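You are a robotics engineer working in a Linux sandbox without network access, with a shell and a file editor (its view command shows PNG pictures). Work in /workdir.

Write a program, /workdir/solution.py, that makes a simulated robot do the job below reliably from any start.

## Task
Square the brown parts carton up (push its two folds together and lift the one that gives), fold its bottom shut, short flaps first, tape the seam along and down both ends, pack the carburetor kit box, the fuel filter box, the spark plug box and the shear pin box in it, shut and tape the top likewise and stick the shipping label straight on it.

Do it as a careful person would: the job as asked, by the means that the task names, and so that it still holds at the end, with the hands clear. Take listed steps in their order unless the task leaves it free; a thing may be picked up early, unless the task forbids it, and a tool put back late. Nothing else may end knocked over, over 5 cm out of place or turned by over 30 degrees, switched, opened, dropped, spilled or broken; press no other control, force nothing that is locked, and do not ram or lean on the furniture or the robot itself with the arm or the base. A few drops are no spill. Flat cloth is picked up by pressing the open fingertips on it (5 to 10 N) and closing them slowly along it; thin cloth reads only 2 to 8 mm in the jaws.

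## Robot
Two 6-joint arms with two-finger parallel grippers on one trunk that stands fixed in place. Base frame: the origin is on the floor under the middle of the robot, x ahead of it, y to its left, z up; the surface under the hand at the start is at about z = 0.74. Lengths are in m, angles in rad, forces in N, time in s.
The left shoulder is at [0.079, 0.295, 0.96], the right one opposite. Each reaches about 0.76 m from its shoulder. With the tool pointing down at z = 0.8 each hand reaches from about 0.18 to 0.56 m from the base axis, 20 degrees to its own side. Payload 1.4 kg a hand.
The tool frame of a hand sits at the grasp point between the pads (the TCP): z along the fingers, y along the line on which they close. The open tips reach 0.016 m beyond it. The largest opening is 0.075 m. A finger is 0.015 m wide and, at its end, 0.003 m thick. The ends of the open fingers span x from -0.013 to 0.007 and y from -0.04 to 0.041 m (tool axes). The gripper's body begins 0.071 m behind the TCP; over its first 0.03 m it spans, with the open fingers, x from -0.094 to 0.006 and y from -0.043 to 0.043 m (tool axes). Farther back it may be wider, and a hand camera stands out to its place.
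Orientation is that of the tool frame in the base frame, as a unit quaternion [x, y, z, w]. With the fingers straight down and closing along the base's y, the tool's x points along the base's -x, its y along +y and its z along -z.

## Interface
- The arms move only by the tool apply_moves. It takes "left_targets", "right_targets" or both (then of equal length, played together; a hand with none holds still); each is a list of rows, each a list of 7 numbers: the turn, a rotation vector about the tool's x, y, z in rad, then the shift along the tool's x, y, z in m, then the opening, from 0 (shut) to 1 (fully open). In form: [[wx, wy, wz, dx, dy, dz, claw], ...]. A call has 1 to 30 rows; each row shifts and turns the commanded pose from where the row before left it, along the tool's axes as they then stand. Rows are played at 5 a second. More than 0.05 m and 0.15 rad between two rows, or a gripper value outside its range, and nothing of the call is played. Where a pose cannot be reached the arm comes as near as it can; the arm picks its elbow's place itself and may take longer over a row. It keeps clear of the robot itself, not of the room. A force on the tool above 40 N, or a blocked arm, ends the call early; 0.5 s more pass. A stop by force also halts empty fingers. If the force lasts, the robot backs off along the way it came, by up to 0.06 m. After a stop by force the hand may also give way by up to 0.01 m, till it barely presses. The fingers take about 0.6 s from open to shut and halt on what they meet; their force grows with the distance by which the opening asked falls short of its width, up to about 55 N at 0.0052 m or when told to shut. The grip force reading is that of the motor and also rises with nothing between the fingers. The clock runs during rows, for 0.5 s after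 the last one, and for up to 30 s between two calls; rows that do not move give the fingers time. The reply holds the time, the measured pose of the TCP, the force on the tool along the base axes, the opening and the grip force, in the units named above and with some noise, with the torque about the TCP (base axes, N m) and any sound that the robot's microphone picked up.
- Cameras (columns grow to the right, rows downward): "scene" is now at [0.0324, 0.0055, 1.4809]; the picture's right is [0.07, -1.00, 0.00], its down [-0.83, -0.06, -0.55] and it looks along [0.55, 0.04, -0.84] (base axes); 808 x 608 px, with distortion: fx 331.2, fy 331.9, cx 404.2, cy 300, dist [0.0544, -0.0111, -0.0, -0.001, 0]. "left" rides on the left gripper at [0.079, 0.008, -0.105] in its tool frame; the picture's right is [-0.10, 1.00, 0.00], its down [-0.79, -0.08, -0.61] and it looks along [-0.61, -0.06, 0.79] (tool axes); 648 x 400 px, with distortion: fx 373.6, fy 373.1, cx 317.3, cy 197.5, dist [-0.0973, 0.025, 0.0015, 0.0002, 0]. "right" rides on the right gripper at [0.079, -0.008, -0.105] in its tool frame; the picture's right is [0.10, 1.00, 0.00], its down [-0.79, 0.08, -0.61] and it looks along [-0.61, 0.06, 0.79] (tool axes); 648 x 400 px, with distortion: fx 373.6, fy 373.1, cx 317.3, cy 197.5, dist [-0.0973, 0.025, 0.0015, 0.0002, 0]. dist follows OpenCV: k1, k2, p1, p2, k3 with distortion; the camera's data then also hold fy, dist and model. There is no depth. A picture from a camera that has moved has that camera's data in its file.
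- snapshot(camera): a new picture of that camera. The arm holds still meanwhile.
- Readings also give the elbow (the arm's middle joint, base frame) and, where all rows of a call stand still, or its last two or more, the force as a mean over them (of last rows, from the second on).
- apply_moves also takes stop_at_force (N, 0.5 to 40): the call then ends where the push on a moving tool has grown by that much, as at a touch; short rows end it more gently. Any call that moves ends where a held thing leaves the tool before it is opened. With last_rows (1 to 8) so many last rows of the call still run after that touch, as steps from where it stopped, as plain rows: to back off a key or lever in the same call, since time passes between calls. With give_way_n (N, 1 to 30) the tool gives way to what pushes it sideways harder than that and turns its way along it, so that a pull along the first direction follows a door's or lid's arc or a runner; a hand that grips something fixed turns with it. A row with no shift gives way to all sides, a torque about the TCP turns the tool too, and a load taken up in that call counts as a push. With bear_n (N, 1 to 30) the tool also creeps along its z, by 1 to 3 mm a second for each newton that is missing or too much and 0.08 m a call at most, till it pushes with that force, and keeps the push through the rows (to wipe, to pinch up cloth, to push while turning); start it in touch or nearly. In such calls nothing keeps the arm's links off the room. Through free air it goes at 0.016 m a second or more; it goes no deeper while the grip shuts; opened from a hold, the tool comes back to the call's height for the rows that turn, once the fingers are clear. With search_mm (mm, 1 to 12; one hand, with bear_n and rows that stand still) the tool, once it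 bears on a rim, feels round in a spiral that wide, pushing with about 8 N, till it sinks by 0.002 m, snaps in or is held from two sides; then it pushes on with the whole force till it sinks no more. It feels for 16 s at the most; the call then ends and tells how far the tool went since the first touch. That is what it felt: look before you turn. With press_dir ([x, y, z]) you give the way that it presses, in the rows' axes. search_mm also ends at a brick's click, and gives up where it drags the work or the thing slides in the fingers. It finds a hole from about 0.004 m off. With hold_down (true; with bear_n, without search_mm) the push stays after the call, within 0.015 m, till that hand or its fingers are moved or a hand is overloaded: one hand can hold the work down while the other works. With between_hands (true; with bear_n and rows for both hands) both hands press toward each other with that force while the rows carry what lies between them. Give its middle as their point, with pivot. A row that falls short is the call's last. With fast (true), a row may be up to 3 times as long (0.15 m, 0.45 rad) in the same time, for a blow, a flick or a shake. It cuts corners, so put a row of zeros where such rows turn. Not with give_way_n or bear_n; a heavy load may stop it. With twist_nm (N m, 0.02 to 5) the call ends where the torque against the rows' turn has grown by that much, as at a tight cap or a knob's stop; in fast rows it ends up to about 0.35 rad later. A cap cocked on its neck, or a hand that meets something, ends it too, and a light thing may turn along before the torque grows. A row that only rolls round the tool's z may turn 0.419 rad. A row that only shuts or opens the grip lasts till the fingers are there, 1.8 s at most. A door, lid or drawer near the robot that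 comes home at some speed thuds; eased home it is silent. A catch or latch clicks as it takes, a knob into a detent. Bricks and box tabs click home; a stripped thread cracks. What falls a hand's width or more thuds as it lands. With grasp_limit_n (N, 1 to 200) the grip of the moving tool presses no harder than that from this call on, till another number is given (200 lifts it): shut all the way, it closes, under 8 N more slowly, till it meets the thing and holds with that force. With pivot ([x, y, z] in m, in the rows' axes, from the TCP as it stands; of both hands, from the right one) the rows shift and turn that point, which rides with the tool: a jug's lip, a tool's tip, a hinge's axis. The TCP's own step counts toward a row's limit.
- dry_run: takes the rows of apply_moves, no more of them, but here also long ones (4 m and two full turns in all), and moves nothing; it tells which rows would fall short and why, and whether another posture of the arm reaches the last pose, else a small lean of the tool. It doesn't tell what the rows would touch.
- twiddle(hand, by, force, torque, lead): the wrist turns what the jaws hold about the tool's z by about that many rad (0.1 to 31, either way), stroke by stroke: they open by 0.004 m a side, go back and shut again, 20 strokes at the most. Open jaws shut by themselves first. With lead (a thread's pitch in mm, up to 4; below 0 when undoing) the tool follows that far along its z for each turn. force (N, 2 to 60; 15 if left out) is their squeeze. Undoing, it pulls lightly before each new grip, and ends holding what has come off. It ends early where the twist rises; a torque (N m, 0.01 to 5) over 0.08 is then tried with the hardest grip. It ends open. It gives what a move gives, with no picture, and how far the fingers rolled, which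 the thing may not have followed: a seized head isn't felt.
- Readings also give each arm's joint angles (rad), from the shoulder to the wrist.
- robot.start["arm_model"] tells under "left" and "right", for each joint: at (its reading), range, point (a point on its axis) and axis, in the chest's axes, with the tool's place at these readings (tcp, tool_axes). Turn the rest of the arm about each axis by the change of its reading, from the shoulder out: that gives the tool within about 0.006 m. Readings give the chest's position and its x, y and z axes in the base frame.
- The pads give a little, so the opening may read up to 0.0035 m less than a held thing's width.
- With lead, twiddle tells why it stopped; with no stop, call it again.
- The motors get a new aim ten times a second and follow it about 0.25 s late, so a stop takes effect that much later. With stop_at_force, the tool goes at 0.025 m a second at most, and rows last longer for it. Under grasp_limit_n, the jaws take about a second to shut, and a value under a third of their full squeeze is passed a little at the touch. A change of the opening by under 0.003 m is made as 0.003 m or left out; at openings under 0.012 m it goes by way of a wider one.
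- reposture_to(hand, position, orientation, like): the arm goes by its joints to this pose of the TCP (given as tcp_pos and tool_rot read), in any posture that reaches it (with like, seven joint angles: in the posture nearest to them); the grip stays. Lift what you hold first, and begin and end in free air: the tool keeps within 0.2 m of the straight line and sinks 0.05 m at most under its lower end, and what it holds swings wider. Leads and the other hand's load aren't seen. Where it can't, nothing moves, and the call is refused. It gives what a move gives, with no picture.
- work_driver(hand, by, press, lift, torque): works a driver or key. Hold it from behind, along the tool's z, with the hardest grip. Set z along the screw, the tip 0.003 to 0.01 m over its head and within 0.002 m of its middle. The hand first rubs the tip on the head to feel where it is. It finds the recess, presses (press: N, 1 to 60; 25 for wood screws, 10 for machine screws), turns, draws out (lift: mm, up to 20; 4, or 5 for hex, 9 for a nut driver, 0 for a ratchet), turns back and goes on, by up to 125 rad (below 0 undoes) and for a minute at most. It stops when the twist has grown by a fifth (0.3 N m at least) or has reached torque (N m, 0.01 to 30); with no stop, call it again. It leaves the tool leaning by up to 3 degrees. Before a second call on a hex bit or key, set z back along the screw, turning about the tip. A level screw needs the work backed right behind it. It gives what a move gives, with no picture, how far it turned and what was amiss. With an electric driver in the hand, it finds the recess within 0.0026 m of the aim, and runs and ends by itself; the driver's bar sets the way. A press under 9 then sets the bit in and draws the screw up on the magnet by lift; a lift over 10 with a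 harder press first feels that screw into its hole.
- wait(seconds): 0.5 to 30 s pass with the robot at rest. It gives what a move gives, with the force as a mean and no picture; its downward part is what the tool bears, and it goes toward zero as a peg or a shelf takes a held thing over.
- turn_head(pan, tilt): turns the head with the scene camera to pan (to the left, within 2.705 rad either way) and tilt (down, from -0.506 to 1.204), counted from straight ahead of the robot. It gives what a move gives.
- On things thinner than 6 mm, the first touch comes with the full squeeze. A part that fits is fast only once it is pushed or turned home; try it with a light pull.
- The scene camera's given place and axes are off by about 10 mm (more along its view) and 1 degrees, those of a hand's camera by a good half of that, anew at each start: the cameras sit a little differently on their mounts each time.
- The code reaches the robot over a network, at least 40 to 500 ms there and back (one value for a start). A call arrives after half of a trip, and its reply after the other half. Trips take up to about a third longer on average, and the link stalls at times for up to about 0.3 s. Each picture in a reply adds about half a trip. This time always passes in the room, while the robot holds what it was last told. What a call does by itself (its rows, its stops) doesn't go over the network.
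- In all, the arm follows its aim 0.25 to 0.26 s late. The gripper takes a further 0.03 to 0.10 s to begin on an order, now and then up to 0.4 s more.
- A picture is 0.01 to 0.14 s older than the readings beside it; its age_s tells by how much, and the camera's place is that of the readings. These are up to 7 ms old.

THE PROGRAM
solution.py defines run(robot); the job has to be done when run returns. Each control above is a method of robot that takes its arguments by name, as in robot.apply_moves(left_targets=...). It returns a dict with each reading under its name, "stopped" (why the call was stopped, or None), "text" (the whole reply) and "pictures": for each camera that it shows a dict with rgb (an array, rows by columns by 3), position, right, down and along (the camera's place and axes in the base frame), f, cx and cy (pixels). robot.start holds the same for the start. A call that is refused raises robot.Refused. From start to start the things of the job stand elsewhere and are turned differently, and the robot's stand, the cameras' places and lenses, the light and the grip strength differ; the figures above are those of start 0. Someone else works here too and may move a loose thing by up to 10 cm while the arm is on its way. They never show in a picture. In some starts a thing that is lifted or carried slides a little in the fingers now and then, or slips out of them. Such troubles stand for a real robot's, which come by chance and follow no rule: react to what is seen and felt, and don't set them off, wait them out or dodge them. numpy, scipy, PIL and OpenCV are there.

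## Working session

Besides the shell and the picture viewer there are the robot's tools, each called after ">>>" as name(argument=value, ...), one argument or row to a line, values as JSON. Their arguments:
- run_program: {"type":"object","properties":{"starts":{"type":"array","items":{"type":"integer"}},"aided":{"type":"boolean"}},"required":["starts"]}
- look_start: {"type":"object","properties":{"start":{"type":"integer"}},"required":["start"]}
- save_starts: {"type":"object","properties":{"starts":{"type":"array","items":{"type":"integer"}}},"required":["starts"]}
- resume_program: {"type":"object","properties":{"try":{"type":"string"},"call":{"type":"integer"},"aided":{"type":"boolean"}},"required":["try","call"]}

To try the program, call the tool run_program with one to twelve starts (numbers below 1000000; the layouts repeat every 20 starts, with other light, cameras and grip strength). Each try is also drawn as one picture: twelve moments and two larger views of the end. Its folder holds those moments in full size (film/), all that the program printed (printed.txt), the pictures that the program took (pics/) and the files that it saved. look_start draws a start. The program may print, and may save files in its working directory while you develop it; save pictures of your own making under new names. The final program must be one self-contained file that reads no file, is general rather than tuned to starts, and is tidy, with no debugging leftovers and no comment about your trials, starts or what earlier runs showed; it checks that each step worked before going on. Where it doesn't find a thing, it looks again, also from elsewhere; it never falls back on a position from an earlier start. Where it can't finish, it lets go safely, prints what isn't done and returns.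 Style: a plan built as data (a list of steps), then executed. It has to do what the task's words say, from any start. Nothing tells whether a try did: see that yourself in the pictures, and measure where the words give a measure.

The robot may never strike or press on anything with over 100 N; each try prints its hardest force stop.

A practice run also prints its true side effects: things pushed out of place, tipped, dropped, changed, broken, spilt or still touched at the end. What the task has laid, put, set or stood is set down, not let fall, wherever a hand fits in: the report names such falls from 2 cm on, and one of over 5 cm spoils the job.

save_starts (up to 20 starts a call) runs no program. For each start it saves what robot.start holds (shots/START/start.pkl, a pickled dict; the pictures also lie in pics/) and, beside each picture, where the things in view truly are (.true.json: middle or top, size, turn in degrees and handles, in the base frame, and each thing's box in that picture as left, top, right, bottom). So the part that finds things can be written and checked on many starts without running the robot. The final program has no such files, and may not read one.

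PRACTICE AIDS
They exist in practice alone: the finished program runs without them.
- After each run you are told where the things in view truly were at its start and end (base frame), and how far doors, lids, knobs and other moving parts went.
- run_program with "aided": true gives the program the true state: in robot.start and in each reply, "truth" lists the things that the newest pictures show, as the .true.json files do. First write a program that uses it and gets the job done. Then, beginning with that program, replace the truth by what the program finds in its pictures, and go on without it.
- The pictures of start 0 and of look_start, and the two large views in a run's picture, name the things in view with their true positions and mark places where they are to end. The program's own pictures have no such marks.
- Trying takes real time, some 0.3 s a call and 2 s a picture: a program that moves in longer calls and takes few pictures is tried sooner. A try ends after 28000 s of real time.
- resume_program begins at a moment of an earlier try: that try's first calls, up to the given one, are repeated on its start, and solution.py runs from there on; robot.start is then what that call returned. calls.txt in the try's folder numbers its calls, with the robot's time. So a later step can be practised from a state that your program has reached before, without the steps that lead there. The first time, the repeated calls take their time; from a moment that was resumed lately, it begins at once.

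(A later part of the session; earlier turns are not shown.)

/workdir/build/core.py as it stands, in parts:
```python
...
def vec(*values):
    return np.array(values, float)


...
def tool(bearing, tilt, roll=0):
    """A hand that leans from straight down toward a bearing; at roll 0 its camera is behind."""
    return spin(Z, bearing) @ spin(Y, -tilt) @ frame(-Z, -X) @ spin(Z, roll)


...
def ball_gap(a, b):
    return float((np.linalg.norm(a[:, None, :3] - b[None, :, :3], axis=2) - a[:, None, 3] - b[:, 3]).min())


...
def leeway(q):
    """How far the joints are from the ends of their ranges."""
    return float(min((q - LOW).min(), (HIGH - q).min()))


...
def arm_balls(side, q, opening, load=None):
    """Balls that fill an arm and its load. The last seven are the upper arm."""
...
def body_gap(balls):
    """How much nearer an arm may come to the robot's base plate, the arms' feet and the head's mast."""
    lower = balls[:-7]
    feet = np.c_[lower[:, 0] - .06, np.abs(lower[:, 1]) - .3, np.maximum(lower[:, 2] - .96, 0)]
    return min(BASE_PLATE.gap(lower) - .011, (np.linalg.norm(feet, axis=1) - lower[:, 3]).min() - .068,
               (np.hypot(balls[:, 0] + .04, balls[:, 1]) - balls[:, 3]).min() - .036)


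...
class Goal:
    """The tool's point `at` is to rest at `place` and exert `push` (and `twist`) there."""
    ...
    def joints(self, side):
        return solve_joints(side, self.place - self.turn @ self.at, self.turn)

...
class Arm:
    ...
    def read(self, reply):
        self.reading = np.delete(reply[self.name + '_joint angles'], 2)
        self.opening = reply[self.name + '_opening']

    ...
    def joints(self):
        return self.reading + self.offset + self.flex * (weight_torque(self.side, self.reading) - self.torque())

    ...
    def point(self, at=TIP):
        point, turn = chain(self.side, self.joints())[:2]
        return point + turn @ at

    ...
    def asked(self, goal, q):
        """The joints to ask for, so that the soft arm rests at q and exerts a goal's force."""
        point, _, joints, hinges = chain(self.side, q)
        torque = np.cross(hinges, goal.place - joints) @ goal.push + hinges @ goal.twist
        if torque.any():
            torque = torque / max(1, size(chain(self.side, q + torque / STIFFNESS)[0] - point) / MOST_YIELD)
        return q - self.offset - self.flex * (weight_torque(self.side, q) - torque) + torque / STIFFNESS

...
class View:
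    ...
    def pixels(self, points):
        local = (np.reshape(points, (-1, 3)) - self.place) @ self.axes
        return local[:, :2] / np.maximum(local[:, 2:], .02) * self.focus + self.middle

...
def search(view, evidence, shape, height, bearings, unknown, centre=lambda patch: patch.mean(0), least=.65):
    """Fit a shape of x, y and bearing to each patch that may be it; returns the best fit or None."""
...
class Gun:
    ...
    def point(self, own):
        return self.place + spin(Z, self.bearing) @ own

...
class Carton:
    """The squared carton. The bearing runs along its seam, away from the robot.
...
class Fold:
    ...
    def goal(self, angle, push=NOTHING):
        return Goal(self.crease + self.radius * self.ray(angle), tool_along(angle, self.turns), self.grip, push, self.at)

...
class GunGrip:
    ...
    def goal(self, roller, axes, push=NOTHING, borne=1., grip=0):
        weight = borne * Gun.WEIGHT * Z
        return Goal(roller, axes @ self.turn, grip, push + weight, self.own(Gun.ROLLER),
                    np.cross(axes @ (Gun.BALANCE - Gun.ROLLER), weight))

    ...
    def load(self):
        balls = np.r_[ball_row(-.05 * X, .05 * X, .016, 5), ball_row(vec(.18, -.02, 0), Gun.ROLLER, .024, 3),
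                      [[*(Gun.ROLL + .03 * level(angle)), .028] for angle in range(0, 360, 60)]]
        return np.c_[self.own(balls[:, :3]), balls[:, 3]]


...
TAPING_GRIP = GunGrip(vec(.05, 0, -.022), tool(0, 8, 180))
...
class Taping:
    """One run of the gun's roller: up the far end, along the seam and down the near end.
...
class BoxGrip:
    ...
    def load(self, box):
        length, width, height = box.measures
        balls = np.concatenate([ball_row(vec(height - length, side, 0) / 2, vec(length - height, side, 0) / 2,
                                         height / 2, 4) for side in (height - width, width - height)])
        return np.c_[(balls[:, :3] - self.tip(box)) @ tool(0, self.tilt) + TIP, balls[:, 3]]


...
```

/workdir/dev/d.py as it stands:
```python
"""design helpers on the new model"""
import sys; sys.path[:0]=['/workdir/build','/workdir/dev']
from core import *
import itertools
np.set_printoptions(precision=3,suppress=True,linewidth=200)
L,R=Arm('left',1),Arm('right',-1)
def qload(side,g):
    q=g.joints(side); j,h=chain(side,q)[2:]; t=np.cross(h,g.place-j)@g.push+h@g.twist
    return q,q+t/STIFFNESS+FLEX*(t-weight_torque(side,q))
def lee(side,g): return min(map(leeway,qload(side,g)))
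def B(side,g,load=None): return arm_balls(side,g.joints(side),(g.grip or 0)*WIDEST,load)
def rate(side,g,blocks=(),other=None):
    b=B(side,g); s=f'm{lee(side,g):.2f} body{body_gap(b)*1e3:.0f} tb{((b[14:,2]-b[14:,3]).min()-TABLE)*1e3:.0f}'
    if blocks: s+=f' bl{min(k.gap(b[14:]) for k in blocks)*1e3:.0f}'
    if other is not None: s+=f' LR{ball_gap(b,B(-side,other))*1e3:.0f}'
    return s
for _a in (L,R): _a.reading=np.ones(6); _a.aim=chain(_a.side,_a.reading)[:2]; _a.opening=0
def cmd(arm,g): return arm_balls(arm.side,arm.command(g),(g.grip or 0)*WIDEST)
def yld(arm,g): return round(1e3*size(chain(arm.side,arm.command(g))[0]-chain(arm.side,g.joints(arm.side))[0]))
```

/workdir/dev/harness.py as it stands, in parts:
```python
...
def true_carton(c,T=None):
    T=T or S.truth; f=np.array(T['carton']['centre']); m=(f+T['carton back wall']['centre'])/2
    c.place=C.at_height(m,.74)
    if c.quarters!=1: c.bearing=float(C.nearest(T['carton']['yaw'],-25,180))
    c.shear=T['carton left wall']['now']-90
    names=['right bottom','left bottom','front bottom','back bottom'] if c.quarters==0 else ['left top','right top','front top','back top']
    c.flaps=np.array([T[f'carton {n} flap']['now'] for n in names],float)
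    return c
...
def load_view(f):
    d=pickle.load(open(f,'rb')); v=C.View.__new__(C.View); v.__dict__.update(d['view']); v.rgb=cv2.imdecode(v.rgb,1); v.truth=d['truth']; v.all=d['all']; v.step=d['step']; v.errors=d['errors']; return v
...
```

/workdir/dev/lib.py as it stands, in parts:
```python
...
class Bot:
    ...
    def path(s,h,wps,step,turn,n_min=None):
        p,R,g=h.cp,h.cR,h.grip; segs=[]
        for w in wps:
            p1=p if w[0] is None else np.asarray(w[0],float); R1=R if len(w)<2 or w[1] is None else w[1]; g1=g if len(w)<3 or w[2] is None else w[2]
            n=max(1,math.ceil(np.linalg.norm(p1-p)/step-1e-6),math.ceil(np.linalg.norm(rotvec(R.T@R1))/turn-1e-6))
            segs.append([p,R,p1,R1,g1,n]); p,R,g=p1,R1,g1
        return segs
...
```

```bash
cd /workdir; dev/lg 081_start4 21 22 175 | grep -v "GAP" | awk '/TROUBLE 22/{print;exit}{print}' | sed -n '14,70p'
```

```text
#494 L 334,9,879 e-4,1,4 o74 R 441,-72,881 e15,4,10 o0 | ltf41 rtf55 >felt [46.6,53.5] [49,60] ((4 -16) (4 -3)) [0,0,0]
#495 look scene >felt [46.6,53.5] [49,60] ((5 -16) (5 -3)) [0,0,0]
#496 L 341,4,869 e1,-3,10 o74 R 434,-65,866 e11,9,17 o0 | ltf54 rtf70 >felt [61.8,70.5] [50,62] ((5 -11) (5 -8)) [0,0,0]
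#497 L 345,-2,861 e6,-10,18 o74 R 430,-65,847 e-2,13,15 o0 | ltf69 rtf87 >felt [72.8,88.5] [54,61] ((5 -6) (5 -14)) [0,0,0]
#498 L 348,-2,849 e13,-15,22 o74 R 434,-69,834 e-10,15,15 o0 | ltf87 rtf100 >felt [86.3,102.0] [54,56] ((5 -4) (5 -20)) [0,0,0]
#499 L 349,-5,837 e20,-24,27 o74 R 450,-76,819 e-4,14,11 o0 | ltf105 rtf121 >felt [98.6,124.7] [57,46] ((5 -3) (5 -22)) [0,0,0]
#500 L 343,0,821 e22,-25,25 o74 R 455,-79,812 e-7,14,9 o0 | ltf129 rtf133 >felt [116.7,136.2] [54,47] ((5 -5) (5 -13)) [0,0,0]
#501 L 342,-1,815 e32,-34,30 o74 R 457,-80,810 e-8,14,10 o0 | bbf90 ltf135 rtf138 >felt [122.6,139.8] [57,47] ((5 -4) (5 -5)) [0,0,0]
#502 L 343,0,814 e34,-35,31 o74 R 457,-80,807 e-4,14,10 o0 | rtf139 >felt [123.4,141.3] [58,49] ((5 -6) (5 3)) [0,0,0]
#504 look scene
#505 L 317,23,947 e-1,1,-9 o74 R 466,-88,960 e-1,4,4 o0 | fbf90 ltf81 rtf83 bbf0
#506 L 257,500,1024 e-3,0,-6 o74 | bbf90 lbf0
#507 R 266,-497,1032 e5,3,2 o75
#508 look scene >carton [393,-36] -38.0 1.5 [90.1,86.9,4.1,2.4] 97 (err [-6,2] 0 true 81,83,1,1)
== 22 fold the long top flaps (call 509, t 792)
#510 look scene >carton [392,-36] -37.7 944m [88.9,85.0,3.4,3.4] 97 (err [-7,2] 0 true 81,83,1,1)
#511 L 444,68,968 e-2,1,-2 o15 | lbf90 bbf0 rbf0
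#512 R 290,-135,943 e0,1,1 o75 | bbf90 lbf0
#513 L 442,59,886 e2,0,4 o0 R 296,-130,876 e2,2,6 o75 | lbf90
#514 L 426,41,874 e1,3,-7 o0 R 307,-105,875 e-3,3,0 o75 | ftf2 >felt [-239] [52] ((5 -10)) [0,0,0]
#515 L 425,39,875 e23,17,-10 o0 R 312,-99,869 e-16,-5,-13 o75 | C[398,-39,795]y-38t90 btf5 ftf3 >felt [10.1] [46] ((5 -9)) [-183,-296,0]
#516 R 315,-91,868 e-17,-4,-9 o75 | C[399,-36,795]y-38t90 btf11 ftf7 >felt [19.8] [47] ((5 -2)) [-284,-416,0]
#517 L 426,39,875 e25,17,-10 o0 R 319,-85,867 e-16,-3,-6 o75 | C[400,-34,795]y-39t90 btf16 ftf9 lw89 rtf84 >felt [27.9] [49] ((5 4)) [-386,-535,0] >felt [27.9] [49] ((5 4)) [0
#518 L 429,42,875 e26,17,-9 o0 R 315,-84,852 e-23,-6,-11 o75 | C[402,-31,795]y-40t90 ftf10 >felt [39.0] [36] ((5 8)) [-254,-142,0]
#519 L 431,43,874 e35,22,-11 o0 R 318,-78,846 e-27,-8,-15 o74 | C[404,-27,795]y-40t90 btf22 ftf13 >felt [53.0] [36] ((5 25)) [-828,-568,0]
#520 L 437,47,875 e43,26,-10 o0 R 317,-73,837 e-26,-5,-5 o74 | C[409,-23,795]y-41t90 btf23 >felt [69.0] [35] ((5 25)) [-1.7,-1.2,0.0]
#521 L 440,49,875 e51,28,-10 o0 R 311,-76,818 e-26,-3,1 o74 | C[410,-20,795]y-42t90 btf8 ftf14 rtf83 >felt [105.9] [29] ((5 25)) [-3.2,-2.2,0.0]
#522 look scene
#523 L 443,58,893 e17,17,-12 o0 R 319,-66,819 e10,25,35 o75 | C[416,-13,795]y-42t90 ftf10 >felt [-32.0] [52] ((6 10)) [0,0,0]
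#524 L 447,47,915 e27,18,-12 o0 R 323,-66,816 e-24,16,12 o75 | C[421,-13,795]y-43t90 ftf13 rbf90 fbf0 >felt [-17.8] [69] ((6 16)) [2.9,-0.1,0.0]
#525 L 447,45,916 e41,25,-4 o0 R 323,-66,817 e-34,14,5 o75 | C[422,-13,795]y-44t90 ftf14 >felt [-15.8] [69] ((6 5)) [4.0,-0.2,0.0]
#526 L 444,42,915 e46,24,-1 o0 R 323,-66,816 e-39,12,1 o75 | C[422,-12,795]y-44t90 ftf17 lw90 >felt [-12.9] [67] ((7 -6)) [4.0,-0.3,0.0]
#527 L 441,37,912 e51,22,1 o0 R 323,-66,815 e-43,10,-3 o75 | C[422,-13,795]y-44t90 ftf22 ltf82 >felt [-7.9] [63] ((8 -16)) [4.0,-0.4,0.0]
#528 L 439,34,914 e53,20,8 o0 R 323,-66,816 e-43,11,-2 o75 | ftf24 >felt [-4.8] [65] ((8 -21)) [4.0,-0.4,0.0]
#529 L 438,33,913 e59,21,10 o0 R 323,-66,816 e-46,9,-5 o75 | ftf25 ltf83 rtf84 >felt [-3.7] [64] ((9 -25)) [4.0,-0.5,0.0]
#530 L 436,30,912 e62,22,9 o0 R 323,-66,816 e-49,7,-9 o74 | ftf27 >felt [-891] [63] ((10 -25)) [4.0,-0.6,0.0]
#531 L 389,5,904 e21,1,3 o0 R 348,-71,816 e-27,3,-8 o75 | C[442,-9,795]y-37t90 ftf14 ltf82 >felt [41.1] [73] ((10 -25)) [4.0,-0.7,0.0]
#532 L 359,8,850 e-1,-1,2 o0 R 359,-80,811 e4,5,6 o75 | C[450,-5,795]y-37t90 fbf90 ltf81 rtf83 rbf0 >felt [89.5] [64] ((10 -25)) [3.4,-0.0,0.0]
#533 L 381,6,825 e4,-8,10 o0 R 313,-92,784 e5,3,5 o75 | ltf116
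#535 look scene
#536 L 415,30,947 e-4,-1,-12 o0 R 315,-95,929 e-2,4,-3 o75 | ftf13 ltf81 bbf0
#537 L 260,501,1031 e0,1,0 o74 | bbf90 fbf0
#538 R 261,-492,1032 e0,8,1 o75
#539 look scene >carton [443,-4] -36.1 -964m [91.2,87.2,16.2,8.4] 97 (err [-7,1] 1 true 81,83,13,8)
print: Trying to fold the long top flaps: a long flap is not creased.
TROUBLE 22 Trouble('a long flap is not creased')
```

```bash
cd /workdir; cat > dev/longs.py <<'E'
import sys,glob,re
for r in sys.argv[1].split(','):
  for d in sorted(glob.glob(f'/workdir/runs/{r}_*'),key=lambda s:int(s.rsplit('start')[1])):
    T=open(d+'/log.txt').read()
    for m in re.finditer(r'== (7|22) fold the long.*?(?=\n== |\Z)',T,re.S):
        t=m.group(); c=re.findall(r'carton \[(\d+),(-?\d+)\] (\S+).*true (\S+)\)',t)
        first=t.split('look scene')[2]
        f=re.findall(r'felt \[(\S+)\] \[(\d+)\] \(\((\d+)',first); key='bbf' if m.group(1)=='7' else 'btf'
        tr=re.findall(key+r'(-?\d+)',first)
        mv=(int(c[-1][0])-int(c[0][0]),int(c[-1][1])-int(c[0][1])) if len(c)>1 else ''
        print(d.split('/')[-1][:3],d.rsplit('start')[1],m.group(1),c[0][3],'F',max(int(x[2]) for x in f),'rmin',min(int(x[1]) for x in f),'true',' '.join(tr[2:] if key=='bbf' else tr),'moved',mv)
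E
python3 dev/longs.py 079,081
```

```text
079 0 7 88,87,0,-23 F 6 rmin 53 true 90 90 90 90 90 90 90 90 90 90 moved (-2, 0)
079 2 7 88,82,0,-20 F 6 rmin 51 true 90 90 90 90 90 90 90 90 90 moved (0, 4)
079 2 22 83,88,0,0 F 6 rmin 54 true 83 90 90 90 90 90 90 90 90 90 90 90 moved (-2, 0)
079 3 7 86,81,0,-22 F 6 rmin 54 true 90 90 90 90 90 90 90 90 90 90 moved (-2, -2)
079 3 22 81,88,2,1 F 6 rmin 52 true 82 86 88 88 88 88 89 90 90 90 90 moved (-3, 3)
079 5 7 88,82,0,-23 F 6 rmin 55 true 90 90 90 90 90 90 90 90 90 90 moved (-5, 1)
079 5 22 81,88,1,1 F 7 rmin 55 true 84 90 90 90 90 90 90 90 90 90 90 90 90 moved (-8, 0)
079 7 7 88,87,0,-22 F 6 rmin 51 true 90 90 90 90 90 90 90 90 90 moved (-4, -4)
079 10 7 89,87,0,-24 F 6 rmin 53 true 90 90 90 90 90 90 90 90 90 moved (-3, -3)
079 12 7 89,90,-2,-26 F 6 rmin 53 true 90 90 90 90 90 90 90 90 90 moved (-3, 1)
079 14 7 81,79,-1,-26 F 10 rmin 50 true 5 5 5 5 5 5 5 5 4 4 4 4 4 moved (28, 52)
079 14 7 82,79,16,4 F 10 rmin 55 true 72 66 66 66 65 66 66 67 67 67 67 67 67 67 67 67 67 67 moved (25, 69)
079 14 7 84,86,23,34 F 6 rmin 51 true 90 90 90 90 90 90 moved (-4, -6)
081 4 7 88,88,0,-23 F 6 rmin 53 true 90 90 90 90 90 90 90 90 90 moved (-5, 0)
081 4 22 81,83,1,1 F 10 rmin 52 true 8 8 8 8 8 8 8 8 8 8 8 8 8 moved (51, 32)
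081 4 22 82,88,13,5 F 6 rmin 55 true 8 8 8 8 8 8 8 8 moved (40, 30)
081 4 22 82,88,11,5 F 6 rmin 54 true 8 8 8 8 8 8 8 8 moved (39, 29)
081 8 7 89,89,0,-22 F 6 rmin 52 true 90 90 90 90 90 90 90 90 90 90 moved (2, -2)Traceback (most recent call last):
  File "/workdir/dev/longs.py", line 11, in <module>
    print(d.split('/')[-1][:3],d.rsplit('start')[1],m.group(1),c[0][3],'F',max(int(x[2]) for x in f),'rmin',min(int(x[1]) for x in f),'true',' '.join(tr[2:] if key=='bbf' else tr),'moved',mv)
                                                                           ~~~^^^^^^^^^^^^^^^^^^^^^^
ValueError: max() iterable argument is empty
```

```bash
cd /workdir; sed -i "s/split('look scene')\[2\]/split('look scene')[1]/; s/' '.join(tr\[2:\] if key=='bbf' else tr)/' '.join(tr[:9])/" dev/longs.py; python3 dev/longs.py 079,081 | awk '$3==22 || $4!~/^8[6-9],(8[6-9]|90)/'
```

```text
079 2 7 88,82,0,-20 F 6 rmin 51 true -20 -20 -20 -20 -19 7 22 32 38 moved (0, 4)
079 2 22 83,88,0,0 F 6 rmin 51 true 10 18 27 36 43 51 59 68 74 moved (-2, 0)
079 3 7 86,81,0,-22 F 6 rmin 42 true -22 -22 -22 -22 12 13 15 24 27 moved (-2, -2)
079 3 22 81,88,2,1 F 7 rmin 39 true 8 12 15 22 28 30 32 34 41 moved (-3, 3)
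079 5 7 88,82,0,-23 F 8 rmin 44 true -23 -23 -23 -23 -24 18 27 33 36 moved (-5, 1)
079 5 22 81,88,1,1 F 8 rmin 43 true 9 16 23 24 26 29 32 36 65 moved (-8, 0)
079 14 7 81,79,-1,-26 F 8 rmin 24 true -26 -26 -26 -26 -26 17 17 17 17 moved (28, 52)
079 14 7 82,79,16,4 F 10 rmin 38 true 4 4 4 4 14 15 16 17 18 moved (25, 69)
079 14 7 84,86,23,34 F 6 rmin 51 true 34 34 34 34 33 37 51 66 78 moved (-4, -6)
081 4 22 81,83,1,1 F 5 rmin 29 true 5 11 16 16 22 23 8 moved (51, 32)
081 4 22 82,88,13,5 F 5 rmin 30 true 5 5 5 5 12 15 18 16 8 moved (40, 30)
081 4 22 82,88,11,5 F 5 rmin 29 true 5 5 5 5 11 15 15 16 8 moved (39, 29)
081 8 22 80,88,1,1 F 7 rmin 45 true 7 14 19 25 26 26 27 28 moved 
081 8 22 82,88,1,8 F 8 rmin 44 true 8 8 8 8 17 25 26 27 27 moved 
081 8 22 82,90,1,9 F 7 rmin 48 true 9 9 9 9 18 26 29 29 30 moved (-3, -2)
081 9 7 98,97,-1,-25 F 5 rmin 47 true -25 -25 -25 -25 -24 14 26 30 32 moved (-7, -5)
081 11 7 90,89,0,-23 F 5 rmin 47 true -23 -23 -23 -23 -23 14 22 27 39 moved (-2, -6)
081 11 22 81,87,1,1 F 10 rmin 43 true 9 18 26 31 32 34 35 37 40 moved (-12, -9)
081 13 22 81,87,0,0 F 5 rmin 48 true 11 24 33 36 48 58 65 82 moved (-4, 1)
081 16 7 95,95,0,-23 F 6 rmin 48 true -23 -23 -23 -23 -23 13 22 27 41 moved (-3, -6)
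081 16 22 81,89,1,1 F 10 rmin 40 true 10 15 20 30 31 33 36 39 43 moved (-12, -7)
081 17 7 90,89,0,-21 F 6 rmin 43 true -21 -21 -21 -21 4 18 23 27 38 moved (-5, -1)
081 18 7 90,89,0,-24 F 5 rmin 49 true -24 -24 -24 -24 -24 5 19 27 31 moved (-3, -2)
081 18 22 81,84,0,0 F 8 rmin 41 true 7 13 15 17 18 24 28 32 41 moved (-1, 4)
081 19 7 90,89,0,-22 F 5 rmin 41 true -22 -22 -22 -22 -22 16 22 25 37 moved (-3, 5)
081 19 22 82,88,-2,0 F 9 rmin 44 true 8 14 21 30 35 37 38 42 47 moved (-1, 0)
```

```bash
cd /workdir; dev/lg 081_start8 10 10 150 | grep -v GAP | awk '/TROUBLE 10/{print;exit}{print}' | cut -c1-170; echo; dev/lg 081_start16 24 24 170 | awk '/== 23/{exit}{print}' | tail -n +2 | sed -n '6,40p'
```

```text
### 081_start8
== 10 tape the bottom (call 204, t 323)
#205 L 351,13,1014 e-2,1,-2 o74 | fbf53 lw0
#206 L 349,15,929 e30,-28,45 o74 | C[422,-31,869]y149t90 bbf88 fbf88 lbf90 rbf90
#207 L 350,14,928 e34,-32,55 o31 | bbf90 fbf90 >straddle [-5,1,2]
#208 look scene
#209 R 577,-96,1137 e5,-5,-53 o22
#210 L 350,14,928 e34,-32,55 o31 R 577,-95,1061 e-4,-2,-32 o22 >roller [151,0,-47] [165,20,-41] -0m
#211 R 558,-84,1049 e-1,-3,-44 o22 >roller [125,-2,-58] [142,16,-53] 2m
#212 R 548,-76,1045 e-1,-3,-46 o22 >roller [111,-1,-61] [128,16,-55] 3m
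#213 R 541,-72,1048 e0,-6,-44 o22 >roller [105,-2,-59] [123,16,-53] 4m
#214 R 538,-69,1052 e5,-9,-41 o22 >roller [106,3,-56] [123,20,-51] 2m
#215 R 531,-67,1055 e9,-13,-38 o22 >roller [105,1,-54] [122,17,-48] 1m
#216 L 350,16,927 e13,-15,42 o31 R 542,-77,1060 e34,-31,-3 o22 >roller [130,-1,-49] [122,15,-46] 1m
#217 R 546,-77,1059 e32,-29,-13 o22 >roller [121,-2,-48] [122,13,-44] 3m
#218 R 547,-77,1065 e35,-31,-17 o22 heard: rip >roller [121,-3,-42] [123,12,-38] 5m
#219 R 547,-75,1067 e37,-32,-26 o22 >roller [121,-2,-40] [122,14,-36] 7m
#220 R 544,-70,1079 e38,-32,-26 o22 >roller [120,0,-29] [122,16,-25] 7m
#221 R 543,-68,1084 e38,-31,-27 o22 >roller [121,1,-24] [121,15,-21] 6m
#222 R 541,-68,1089 e39,-32,-26 o22 >roller [120,-1,-19] [121,15,-15] 7m
#223 L 350,16,928 e14,-16,44 o31 R 539,-67,1093 e35,-30,-30 o22 >roller [119,0,-15] [121,17,-10] 7m
#224 L 350,16,928 e16,-17,45 o31 R 536,-64,1100 e32,-27,-30 o22 >roller [119,1,-8] [120,17,-4] 6m
#225 L 350,16,928 e18,-19,45 o31 R 527,-55,1117 e23,-18,-23 o22 >roller [108,8,8] [111,23,12] 1m
#226 L 350,15,928 e18,-19,46 o31 R 501,-42,1118 e5,-2,-27 o22 >roller [63,0,11] [70,17,15] 1m
print: Trying to tape the bottom: the tape does not take on the far end.
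TROUBLE 10 Trouble('the tape does not take on the far end')

@ see_box:1988 < grip_box:2007 < move_box:2050 < pack:2085 < carry_out:2335
== 24 tape the top (call 655, t 1167)
#656 L 371,2,948 e2,0,4 o75 | ftf53 lbf90 lw88 bbf0 rbf0
#657 L 365,8,858 e36,-32,42 o75 | btf86 fbf90 ftf82 ltf90 rtf90
#658 L 361,1,852 e37,-43,48 o30 | bbf90 btf90 ftf90 fbf0 >straddle [-5,-6,-1]
#659 look scene
#660 R 574,-132,1075 e-1,-4,-45 o22
#661 L 361,1,852 e38,-43,48 o30 R 580,-128,983 e-4,1,-37 o22 >roller [150,3,-52] [156,24,-35] -2m
#662 L 361,0,852 e37,-43,48 o30 R 560,-118,969 e-2,-1,-49 o22 >roller [126,-3,-65] [132,17,-49] 1m
#663 L 361,0,852 e38,-43,48 o30 R 552,-109,970 e-2,-3,-50 o22 >roller [114,-3,-65] [120,18,-50] 3m
#664 R 549,-104,976 e2,-7,-44 o22 >roller [112,2,-59] [121,21,-44] 1m
#665 R 543,-104,978 e6,-12,-41 o22 >roller [113,1,-58] [120,19,-42] 0m
#666 L 362,3,852 e14,-21,35 o30 R 551,-109,984 e33,-31,-3 o22 >roller [127,3,-52] [121,19,-39] -2m
#667 R 553,-111,984 e32,-28,-11 o22 >roller [122,1,-51] [121,18,-38] -3m
#668 L 361,3,851 e14,-21,35 o30 R 553,-112,988 e34,-29,-17 o22 heard: rip >roller [122,-3,-47] [120,14,-34] -0m
#669 R 550,-110,999 e33,-32,-19 o22 >roller [122,-3,-36] [122,14,-24] 2m
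#670 R 548,-106,1009 e34,-31,-21 o22 heard: rip >roller [123,-1,-27] [120,15,-14] 2m
#671 R 546,-104,1015 e33,-32,-20 o22 >roller [122,0,-21] [119,16,-8] 2m
#672 R 545,-103,1019 e33,-32,-22 o22 >roller [123,-1,-17] [119,16,-5] 3m
#673 L 361,2,852 e16,-23,36 o30 R 521,-73,1036 e11,-6,-15 o22 >roller [69,8,2] [68,25,13] -3m
print: Trying to tape the top: the tape does not take on the far end.
TROUBLE 24 Trouble('the tape does not take on the far end')
@ far_end:1776 < tape:1827 < carry_out:2335
#674 look scene
#675 L 358,2,925 e-2,0,-7 o30 | btf53 ftf89
#676 R 514,-68,1034 e0,-1,-2 o22 | ftf90
#677 L 256,500,1026 e-4,0,-4 o75 | rbf90 bbf0 lbf0 lw0
#678 R 402,-158,958 e79,204,129 o22 stopped in row 19 (right hand): the force on the tool passed its limit at 43 N (the readin heard: snap | bbf90 btf42 ftf53 ltf89 rtf89
print: While letting go: a move ended early (stopped in row 19 (right hand): the force on the tool passed its limit at 43 N (th
TROUBLE 23 Trouble('the tape gun is not to be seen')
@ find:1179 < grip_gun:1649 < take_gun:1820 < carry_out:2335
TROUBLE 23 Trouble('a move ended early (stopped in row 1 (right hand): the force on the tool passed its limit at 40 N (the readings are from after the stop); the commande
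@ play:601 < set_grip:636 < grip_gun:1654 < take_gun:1820 < carry_out:2335
TROUBLE 23 Trouble('a move ended early (stopped in row 1 (right hand): the force on the tool passed its limit at 40 N (the readings are from after the stop); the commande
@ play:601 < set_grip:636 < grip_gun:1654 < take_gun:1820 < carry_out:2335
```

```bash
cd /workdir; ls runs/081_start16/v6[7-9]*.pkl; sed -n '/^#674/,/^#684/p' runs/081_start16/log.txt | cut -c1-260; dev/views.py 2 1.3 300,130,700,420 $(ls runs/081_start16/v6[7-9]*.pkl | head -2)
```

```text
runs/081_start16/v674_scene.pkl
runs/081_start16/v680_scene.pkl
runs/081_start16/v681_scene.pkl
runs/081_start16/v683_scene.pkl
runs/081_start16/v685_scene.pkl
runs/081_start16/v688_scene.pkl
runs/081_start16/v693_scene.pkl
runs/081_start16/v696_scene.pkl
#674 look scene | C[433,-28,795]y-37t90 bbf90 btf90 ftf90 lbf90 ltf90 lw88 rtf90
#675 L 358,2,925 e-2,0,-7 o30   | C[433,-28,795]y-37t90 bbf90 btf53 ftf89 lbf90 ltf90 lw88 rtf90
#676 R 514,-68,1034 e0,-1,-2 o22   | C[433,-28,795]y-37t90 bbf90 btf53 ftf90 lbf90 ltf90 lw88 rtf90
#677 L 256,500,1026 e-4,0,-4 o75   | C[433,-28,795]y-37t90 btf53 ftf90 ltf90 rbf90 rtf90
#678 R 402,-158,958 e79,204,129 o22 stopped in row 19 (right hand): the force on the tool passed its limit at 43 N (the readin heard: snap | C[433,-28,795]y-37t90 bbf90 btf42 ftf53 ltf89 rtf89
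    GAP r label-0
  print: While letting go: a move ended early (stopped in row 19 (right hand): the force on the tool passed its limit at 43 N (th
#679 wait   | C[433,-28,795]y-37t90 bbf90 btf42 ftf53 ltf89 rtf89
== 23 take the tape gun for the top (call 679, t 1213)
#680 look scene | C[433,-28,795]y-37t90 bbf90 btf42 ftf53 ltf89 rtf89
    carton [426,-41] -37.6 -111m [99.0,95.3,56.0,38.6] 97 (err [-7,-13] -1 true 89,89,53,42)
#681 look scene | C[433,-28,795]y-37t90 bbf90 btf42 ftf53 ltf89 rtf89
    find tape gun None
#682 turn_head   | C[433,-28,795]y-37t90 bbf90 btf42 ftf53 ltf89 rtf89
#683 look scene | C[433,-28,795]y-37t90 bbf90 btf42 ftf53 ltf89 rtf89
    find tape gun None
#684 turn_head   | C[433,-28,795]y-37t90 bbf90 btf42 ftf53 ltf89 rtf89
```

View /workdir/pics/a.png

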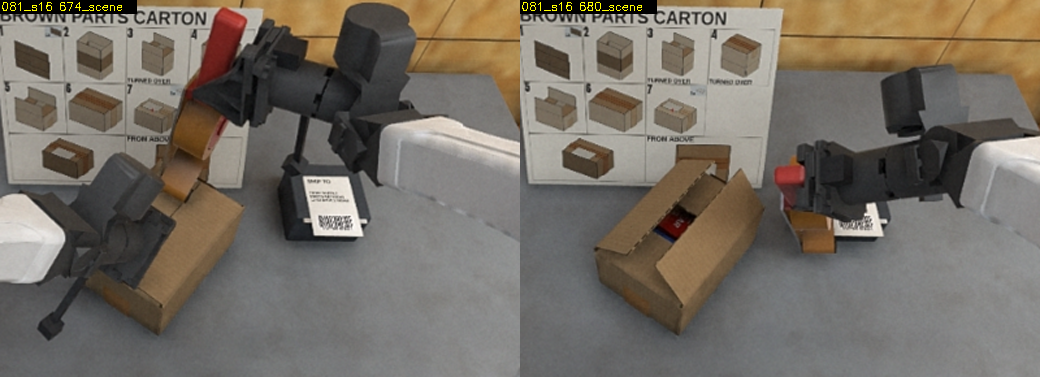

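```bash
cd /workdir; cat > dev/rips.py <<'E'
import sys,glob,re
for r in sys.argv[1].split(','):
  for d in sorted(glob.glob(f'/workdir/runs/{r}_*' if '_' not in r else f'/workdir/runs/{r}'),key=lambda s:int(s.rsplit('start')[1])):
    T=open(d+'/log.txt').read()
    for m in re.finditer(r'== (10|24) tape the.*?(?=\n== |\Z)',T,re.S):
        t=m.group(); out=[]
        for c in re.finditer(r'(#\d+ [^\n]*)\n(?:    GAP[^\n]*\n)*    roller \[(\S+)\] (\[(\S+)\]|None)',t):
            p=list(map(int,(c.group(4) or c.group(2)).split(','))); h=re.search(r'heard: ([a-z, ]+)',c.group(1)); h=''.join(w.strip()[0] for w in h.group(1).split(',')).upper() if h else ''
            if p[0]>105 and p[0]<127 and p[2]<5: out.append(f'{p[2]}{h}')
            elif p[0]<-108 and p[2]<5: out.append(f'n{p[2]}{h}')
            elif h: out.append(f'|{h}')
        print(d.split('/')[-1][:3],d.rsplit('start')[1],m.group(1),' '.join(out)[:175],'TROUBLE' if 'TROUBLE' in t else '')
E
python3 dev/rips.py 081; grep -h "^    tape " runs/081_start*/log.txt | cut -c1-100
```

```text
081 4 10 -48 -46 -44 -42R -39 -35R -31 -19 -12R -7 -3 |R |R |R |R |R |R |R |RR |R n-3 n-8 n-12 n-10R n-15R n-28 n-38R n-41 n-43S n-42 n-44 
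081 8 10 -53 -51 -48 -46 -44 -38R -36 -25 -21 -15 -10 -4 TROUBLE
081 8 10 -57 -55 -53 -51 -49 -44 -40 -28R -26 -19 -15 -11 -4 TROUBLE
081 8 10 -53 -51 -47 -45R -43 -38 -33R -23 -19 -12R -6 4R |R |R |R |R |R |R |RR n2 n-3 n-4 n0R n-9R n-19 n-29R n-36 n-38S n-38 n-41 
081 8 24 -51 -47 -45R -41 -38R -25 -15R -12 -6 |R |R |R |R |R |R |R |R |R |R TROUBLE
081 8 24 -51 -50 -47 -44R -40 -36R -26 -16R -11 -7 |R |R |R |R |R |R |R |R |R |R TROUBLE
081 8 24 -53 -51 -49 -46R -43 -37R -26 -17R -12 -7 |R |R |R |R |R |R |R |R |R TROUBLE
081 9 10 -48 -45 -43 -42R -41 -31R -29 -18 -14R -9 -3 |R |R |R |R |R |R |R |R |R |R n-4 n-6R n-2 n-8 n-19R n-29 n-35 n-36S n-33 n-43 
081 11 10 -48 -46 -44 -43R -39 -34R -29 -18 -13R -8 -2 |R |R |R |R |R |R |RR |R n3 n-12 n-14 n-10R n-17 n-29R n-40 n-45 n-44S n-43 n-45 
081 11 24 -49 -46 -42 -41R -37R -34 -23 -12R -6 3R |R |R |R |R |R |R |R |R |R n-3 n-13 n-14 n-14R n-26R n-38 n-49R n-46S n-45 n-45 n-45 
081 13 10 -50 -47 -46R -42 -38R -34 -22 -18 -13R -8 -1 |RR |R |R |R |R |R |R n-3 n-7 n-10 n-6R n-15R n-26 n-37R n-41 n-42S n-41 n-44 
081 13 24 -57 -52 -50R -47 -44 -33R -23 -17R -13 -7 1 |R |R |R |R |R |R |R |R n-7 n-10 n-16 n-16R n-23R n-36 n-48R n-49 n-48S n-46 n-48 
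081 16 10 -46R -43 -39 -36R -34 -31 -28 -15R -11 -4 |R |R |R |R |R |R |R |R |R n-6 n-17 n-17 n-14R n-24 n-37R n-47 n-54 n-52S n-50 n-49 
081 16 24 -50 -44 -42 -39 -38 -34R -24 -14R -8 -5 TROUBLE
081 17 10 -48 -47 -44 -42R -40 -35R -30 -20 -15R -10 -4 |R |R |R |R |R |R |R |RR |R n2 |S |R n-28S 
081 17 10 -47 -44 -41R -38R -34 -27 -17R -14 -9 3 |SR |R |R |R |R |R |R n-9 n0 |S |R n-28S 
081 17 10 -45 -43 -41 -38R -35R -29 -27 -15R -10 -5 |R |R |R |R |R |RR |R n-4 n1 |S |R n-27 |S 
081 18 10 -42 -41 -38 -39R -35R -31 -26 -16R -11 -6 0 |R |R |R |R |R |R |RR |R n2 n-14 n-18 n-16R n-24 n-35 n-44 n-48 n-46S n-46 n-48 
081 18 24 -42 -40 -37R -36 -29 -19R -10 -5 |R |R |R |R |R |R |R |RR n-2 n-18 n-21 n-21R n-29 n-41 n-51R n-54S n-52 n-47 n-47 
081 18 24 -41 -38 -40R -36R -30 -20 -13R -6 |R |SR |R |R |R |R |R |RR n0 n-18 n-21 n-21R n-29 n-41R n-53 n-56SRS n-54 n-48 n-48 
081 18 24 -40R -38 -40 -34R -28 -19 -10R -5 |R |R |R |R |R |R |R |R |R n-13 n-23 n-21 n-21R n-29 n-40R n-51 n-55SRS n-52 n-48 n-47 
081 19 10 -47 -44 -43R -38 -33R -30 -17R -13 -7 -3 |R |R |R |R |R |R |R |R n-4 n-12 n-15 n-9R n-16 n-29R n-40 n-45 n-42S n-47 n-47 
081 19 24 -49 -43 -41R -38R -36 -23 -14R -9 -4 |R |R |R |R |R |R |R n-3 n-13 n-15 n-15R n-25R n-37 n-47R n-49S n-47 n-44 n-48 
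    tape [33,34,34,34,34,33,34,34,34,38,31,21,21]
    tape [31,32,33,33,33,33,33,33,33,34,21,21,20]
    tape [34,34,35,35,34,35,35,34,34,36,18,16,16]
    tape [34,34,34,33,34,35,35,34,34,35,16,15,14]
    tape [35,35,35,33,34,34,34,34,35,37,31,25,23]
    tape [36,35,35,34,35,34,34,35,34,35,16,0,0]
    tape [36,35,34,35,35,34,34,34,36,34,15,1,0]
    tape [35,36,35,35,35,34,34,35,34,36,7,0,0]
    tape [35,35,34,34,34,34,35,34,34,35,22,14,10]
    tape [34,33,34,34,35,34,34,34,34,36,9,7,5]
    tape [34,33,34,33,33,34,34,35,34,35,9,4,3]
    tape [33,33,32,35,34,34,34,34,35,35,3,3,3]
    tape [32,33,34,35,35,35,34,35,35,36,29,24,25]
    tape [30,29,31,33,34,35,35,34,34,35,21,21,21]
    tape [34,35,35,35,35,35,34,34,35,37,29,22,20]
    tape [34,35,35,35,35,35,35,35,36,36,24,21,21]
    tape [34,34,35,33,31,33,32,34,32,33,27,22,18]
```

```bash
cd /workdir; dev/lg 081_start17 10 10 200 | awk '/== 10/{n++} n==1' | tail -28 | sed 's/L [0-9]*,[-0-9]*,[0-9]* e/L e/' | cut -c1-150; ls runs/081_start17/v3[12]*.pkl runs/081_start18/v66*.pkl
```

```text
#288 L e-2,0,-1 o29
#289 R 384,57,1123 e8,2,29 o22 heard: rip >roller [-18,0,14] [-16,-2,14] -1m
#290 R 344,77,1122 e6,2,30 o22 heard: rip >roller [-51,0,15] [-49,-2,14] -1m
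#291 R 293,102,1116 e4,0,29 o22 heard: rip, rip >roller [-78,-2,14] [-76,-6,14] 1m
#292 R 246,131,1101 e3,-2,23 o22 heard: rip >roller [-96,0,13] [-94,-3,14] 1m
#293 look scene
#294 L e0,-1,-5 o75
#295 L e12,-23,48 o75
#296 L e12,-23,48 o75 R 223,143,1085 e0,-3,10 o22 >roller [-99,-2,12] [-100,-4,12] 3m
#297 R 218,146,1082 e3,-6,9 o22 >roller [-103,-3,11] [-101,-5,13] 5m
#298 R 214,150,1081 e1,-6,3 o22 >roller [-107,-2,11] [-105,-5,12] 6m
#299 R 206,156,1075 e-3,-5,-11 o22 >roller [-122,-2,2] [-119,-3,5] 7m
#300 R 198,166,1071 e-4,-2,-20 o22 >roller [-132,12,-2] [-129,10,2] -1m
#301 L e20,-25,51 o75 R 202,157,1071 e-14,10,-13 o22 >roller [-119,5,1] [-119,3,5] -5m
#302 L e29,-28,54 o75 R 229,129,1062 e-4,3,-13 o22 heard: snap >roller [-70,-30,8] [-80,-27,12] 16m
#303 L e28,-28,54 o75 R 243,138,1055 e-3,-6,-8 o22 >roller [-56,-20,9] [-66,-17,13] 30m
#304 R 253,149,1054 e-1,-7,0 o22 heard: rip >roller [-51,-4,9] [-63,-1,11] 33m
#305 R 256,152,1053 e0,-6,8 o22 >roller [-48,1,9] [-60,4,11] 32m
#306 L e22,-26,53 o75 R 271,149,1074 e3,-5,6 o22 >roller [-50,19,11] [-60,21,14] 19m
#307 L e23,-26,53 o75 R 282,134,1092 e1,1,7 o22 >roller [-52,22,12] [-64,24,14] 4m
#308 L e24,-26,53 o75 R 291,112,1108 e-3,4,9 o22 the left forearm leant on something, up to 6 N >GAP l LR7 >GAP r LR7 >roller [-58,19,14] [-68,20,15] 
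#309 L e11,-21,48 o75 R 219,136,1071 e-3,-5,-25 o22 the left forearm leant on something, up to 7 N / heard: snap >roller [-154,-4,-30] [-160,0,-28] -7
#310 L e-3,-1,1 o75
#311 L e3,0,0 o75
#312 R 230,134,1168 e-4,1,-39 o22 >roller [-160,-4,63] [-171,0,65] -4m
#313 look scene
TROUBLE 11 Trouble('the tape does not run all along the seam and down the end')
@ put_gun:1845 < carry_out:2335
runs/081_start17/v313_scene.pkl
runs/081_start17/v320_scene.pkl
runs/081_start17/v321_scene.pkl
runs/081_start17/v325_scene.pkl
runs/081_start17/v326_scene.pkl
runs/081_start17/v328_scene.pkl
runs/081_start18/v662_scene.pkl
runs/081_start18/v669_scene.pkl
```

```bash
cd /workdir; dev/py <<'E'
import sys; sys.path.insert(0,'dev'); import harness as H, core as C, numpy as np, cv2, glob,re
out=[]
for r,n in (('18',669),('18',804),('17',320),('19',None),('11',None),('4',None)):
    if n is None:
        t=open(f'runs/081_start{r}/log.txt').read(); n=int(re.findall(r'#(\d+) look scene[^\n]*\n[^\n]*\n    tape ',t)[-1])
    f=sorted(glob.glob(f'runs/081_start{r}/v*_scene.pkl'),key=lambda f:abs(int(f.split('/v')[1][:3])-n+.5))[0]
    v=H.load_view(f); c=H.true_carton(C.Carton(C.X,0,np.zeros(4),2 if 'top' in v.step else 0),v.all)
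    p=v.pixels([c.point(-.109,0,-.02)])[0].astype(int); im=cv2.resize(v.rgb[p[1]-30:p[1]+30,p[0]-30:p[0]+30],None,fx=5,fy=5,interpolation=cv2.INTER_CUBIC)
    for up in (0,-.025,-.05,-.075):
        q=(v.pixels([c.point(-.109,.04,up)])[0]-p+30)*5+2; cv2.circle(im,q.astype(int).tolist(),2,(0,255,255),-1)
    out.append(im)
cv2.imwrite('pics/a.png',np.vstack([np.hstack(out[:3]),np.hstack(out[3:])])[...,::-1])
E
```

```text
(no output)
```

View /workdir/pics/a.png

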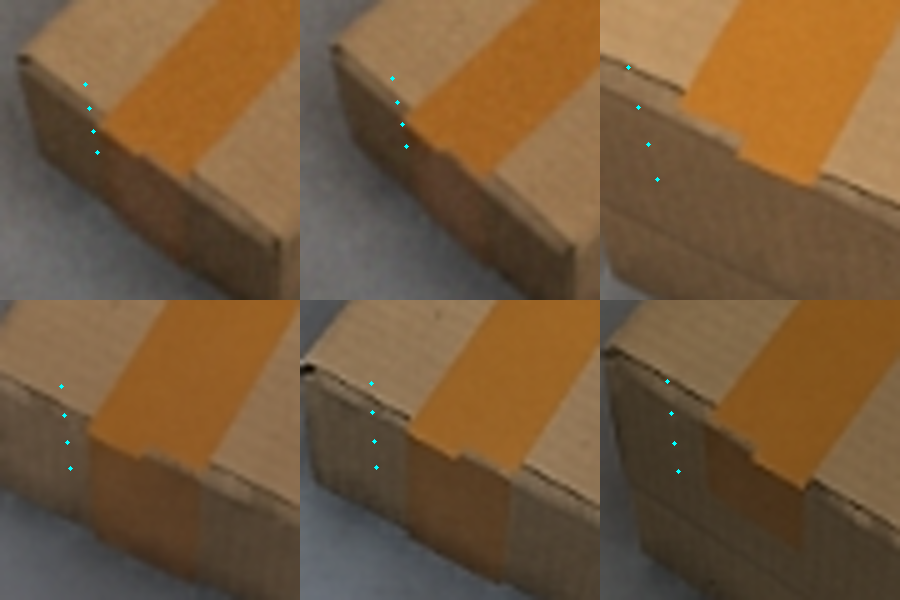

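```bash
cd /workdir; grep -n -B7 "TROUBLE 24" runs/081_start8/log.txt | head -8 | cut -c1-250; grep "^    carton" runs/081_start8/log.txt | tail -7 | cut -c1-100;  dev/py <<'E'
from d import *
class J: pass
def row(place,b,q,brace=(-95,57,0),ba=.06,lean=48):
    j=J(); j.body=None; j.carton=c=Carton(vec(*place,.74),b,np.full(4,90.),q); T=Taping(j)
    gl=Goal(c.point(ba,0,0),tool(*brace),1,-9*Z); best=(1,)
    ql=gl.joints(1); bl=arm_balls(1,ql,.075); blc=arm_balls(1,L.asked(gl,ql),.075); lw=1; bg=1; gg=1
    for g in (T.goal(-.1,.013,lean,0,6),T.goal(-.127,-.016,lean),T.goal(-.122,-.055,lean,6.5,.5)):
        qr=g.joints(-1); a=R.asked(g,qr); br=arm_balls(-1,qr,.022); brc=arm_balls(-1,a,.022); lw=min(lw,leeway(qr),leeway(a)+.1); bg=min(bg,body_gap(brc))
        for x,y in ((bl,br),(blc,brc)):
            D=np.linalg.norm(x[:,None,:3]-y[None,:,:3],axis=2)-x[:,None,3]-y[:,3]; i=np.unravel_index(D.argmin(),D.shape); best=min(best,(D.min(),int(i[0]),int(i[1])))
        gg=min(gg,ball_gap(bl,arm_balls(-1,qr,.022,TAPING_GRIP.load())[23:37]))
    return f'LR{best[0]*1e3:4.0f} {best[1]},{best[2]} gun{gg*1e3:.0f} lee{lw:.2f} body{bg*1e3:.0f}'
for place in ((.39,-.04),(.41,-.04),(.43,-.04),(.41,-.06),(.41,-.02),(.41,.01)):
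    print(place,' | '.join(f'{b}: {row(place,b,2)}' for b in (-42,-35,-28)))
print('bottom')
for place in ((.39,-.04),(.41,-.04),(.43,-.04),(.41,.01)):
    print(place,' | '.join(f'{b}: {row(place,b,0)}' for b in (-42,-35,-28)))
E
```

```text
1254-    GAP l LR-13
1255-    GAP r LR-13
1256-    roller [-104,-1,6] [-105,5,10] 24m
1257-#777 L 471,-41,852 e26,-17,52 o75 R 271,170,992 e27,-39,-17 o22  right hand out of reach, approached as far as the arm can: row 1 (row 1: the arm would meet the other arm; short by 0.006 m and 0.0 rad) / the left upper arm le | C[430,-16,795]y-4
1258-    GAP l LR-12
1259-    GAP r LR-12
1260-  print: Trying to tape the top: the right hand falls short of its goal.
1261:TROUBLE 24 Trouble('the right hand falls short of its goal')
    carton [421,-6] -41.5 86m [90.3,91.0,4.8,10.1] 98 (err [-10,9] 1 true 82,88,1,13)
    carton [421,-6] -42.2 416m [91.2,90.8,4.5,8.0] 97 (err [-11,9] 1 true 82,90,1,9)
    carton [421,-7] -42.0 504m [90.5,92.2,4.1,8.1] 97 (err [-11,8] 1 true 82,90,1,9)
    carton [418,-9] -40.9 432m [90.7,91.4,53.9,51.2] 96 (err [-12,8] 1 true 89,90,53,53)
    carton [418,-9] -41.5 1.1 [91.9,90.7,53.2,52.7] 95 (err [-12,7] 0 true 89,90,53,53)
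    carton [418,-8] -41.7 343m [95.9,90.4,31.3,105.2] 96 (err [-12,9] 0 true 90,90,90,90)
    carton [419,-9] -41.6 733m [96.1,90.8,32.0,105.9] 96 (err [-11,8] 0 true 90,90,90,90)
(0.39, -0.04) -42: LR  37 40,13 gun15 lee0.48 body41 | -35: LR  77 40,13 gun47 lee0.40 body36 | -28: LR 101 39,1 gun65 lee0.33 body39
(0.41, -0.04) -42: LR  29 39,13 gun8 lee0.47 body53 | -35: LR  68 39,13 gun40 lee0.39 body53 | -28: LR  94 39,1 gun65 lee0.32 body55
(0.43, -0.04) -42: LR  21 39,13 gun2 lee0.47 body66 | -35: LR  61 39,13 gun33 lee0.39 body66 | -28: LR  86 38,0 gun65 lee0.32 body70
(0.41, -0.06) -42: LR  40 39,13 gun18 lee0.43 body51 | -35: LR  80 39,13 gun51 lee0.36 body51 | -28: LR 102 38,0 gun65 lee0.27 body54
(0.41, -0.02) -42: LR  18 39,13 gun0 lee0.51 body54 | -35: LR  57 39,13 gun29 lee0.42 body54 | -28: LR  84 39,1 gun65 lee0.35 body54
(0.41, 0.01) -42: LR  -2 40,13 gun-16 lee0.57 body52 | -35: LR  36 40,13 gun7 lee0.48 body49 | -28: LR  69 39,1 gun44 lee0.39 body53
bottom
(0.39, -0.04) -42: LR  35 38,7 gun1 lee0.72 body42 | -35: LR  62 38,1 gun40 lee0.61 body36 | -28: LR  85 38,1 gun65 lee0.46 body40
(0.41, -0.04) -42: LR  26 38,7 gun-8 lee0.77 body57 | -35: LR  53 38,1 gun32 lee0.61 body56 | -28: LR  76 38,1 gun65 lee0.47 body59
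(0.43, -0.04) -42: LR  19 38,7 gun-14 lee0.78 body72 | -35: LR  41 37,1 gun25 lee0.62 body75 | -28: LR  66 37,1 gun65 lee0.48 body78
(0.41, 0.01) -42: LR  -3 39,13 gun-30 lee0.76 body52 | -35: LR  29 38,3 gun4 lee0.78 body49 | -28: LR  51 38,1 gun43 lee0.65 body53
```

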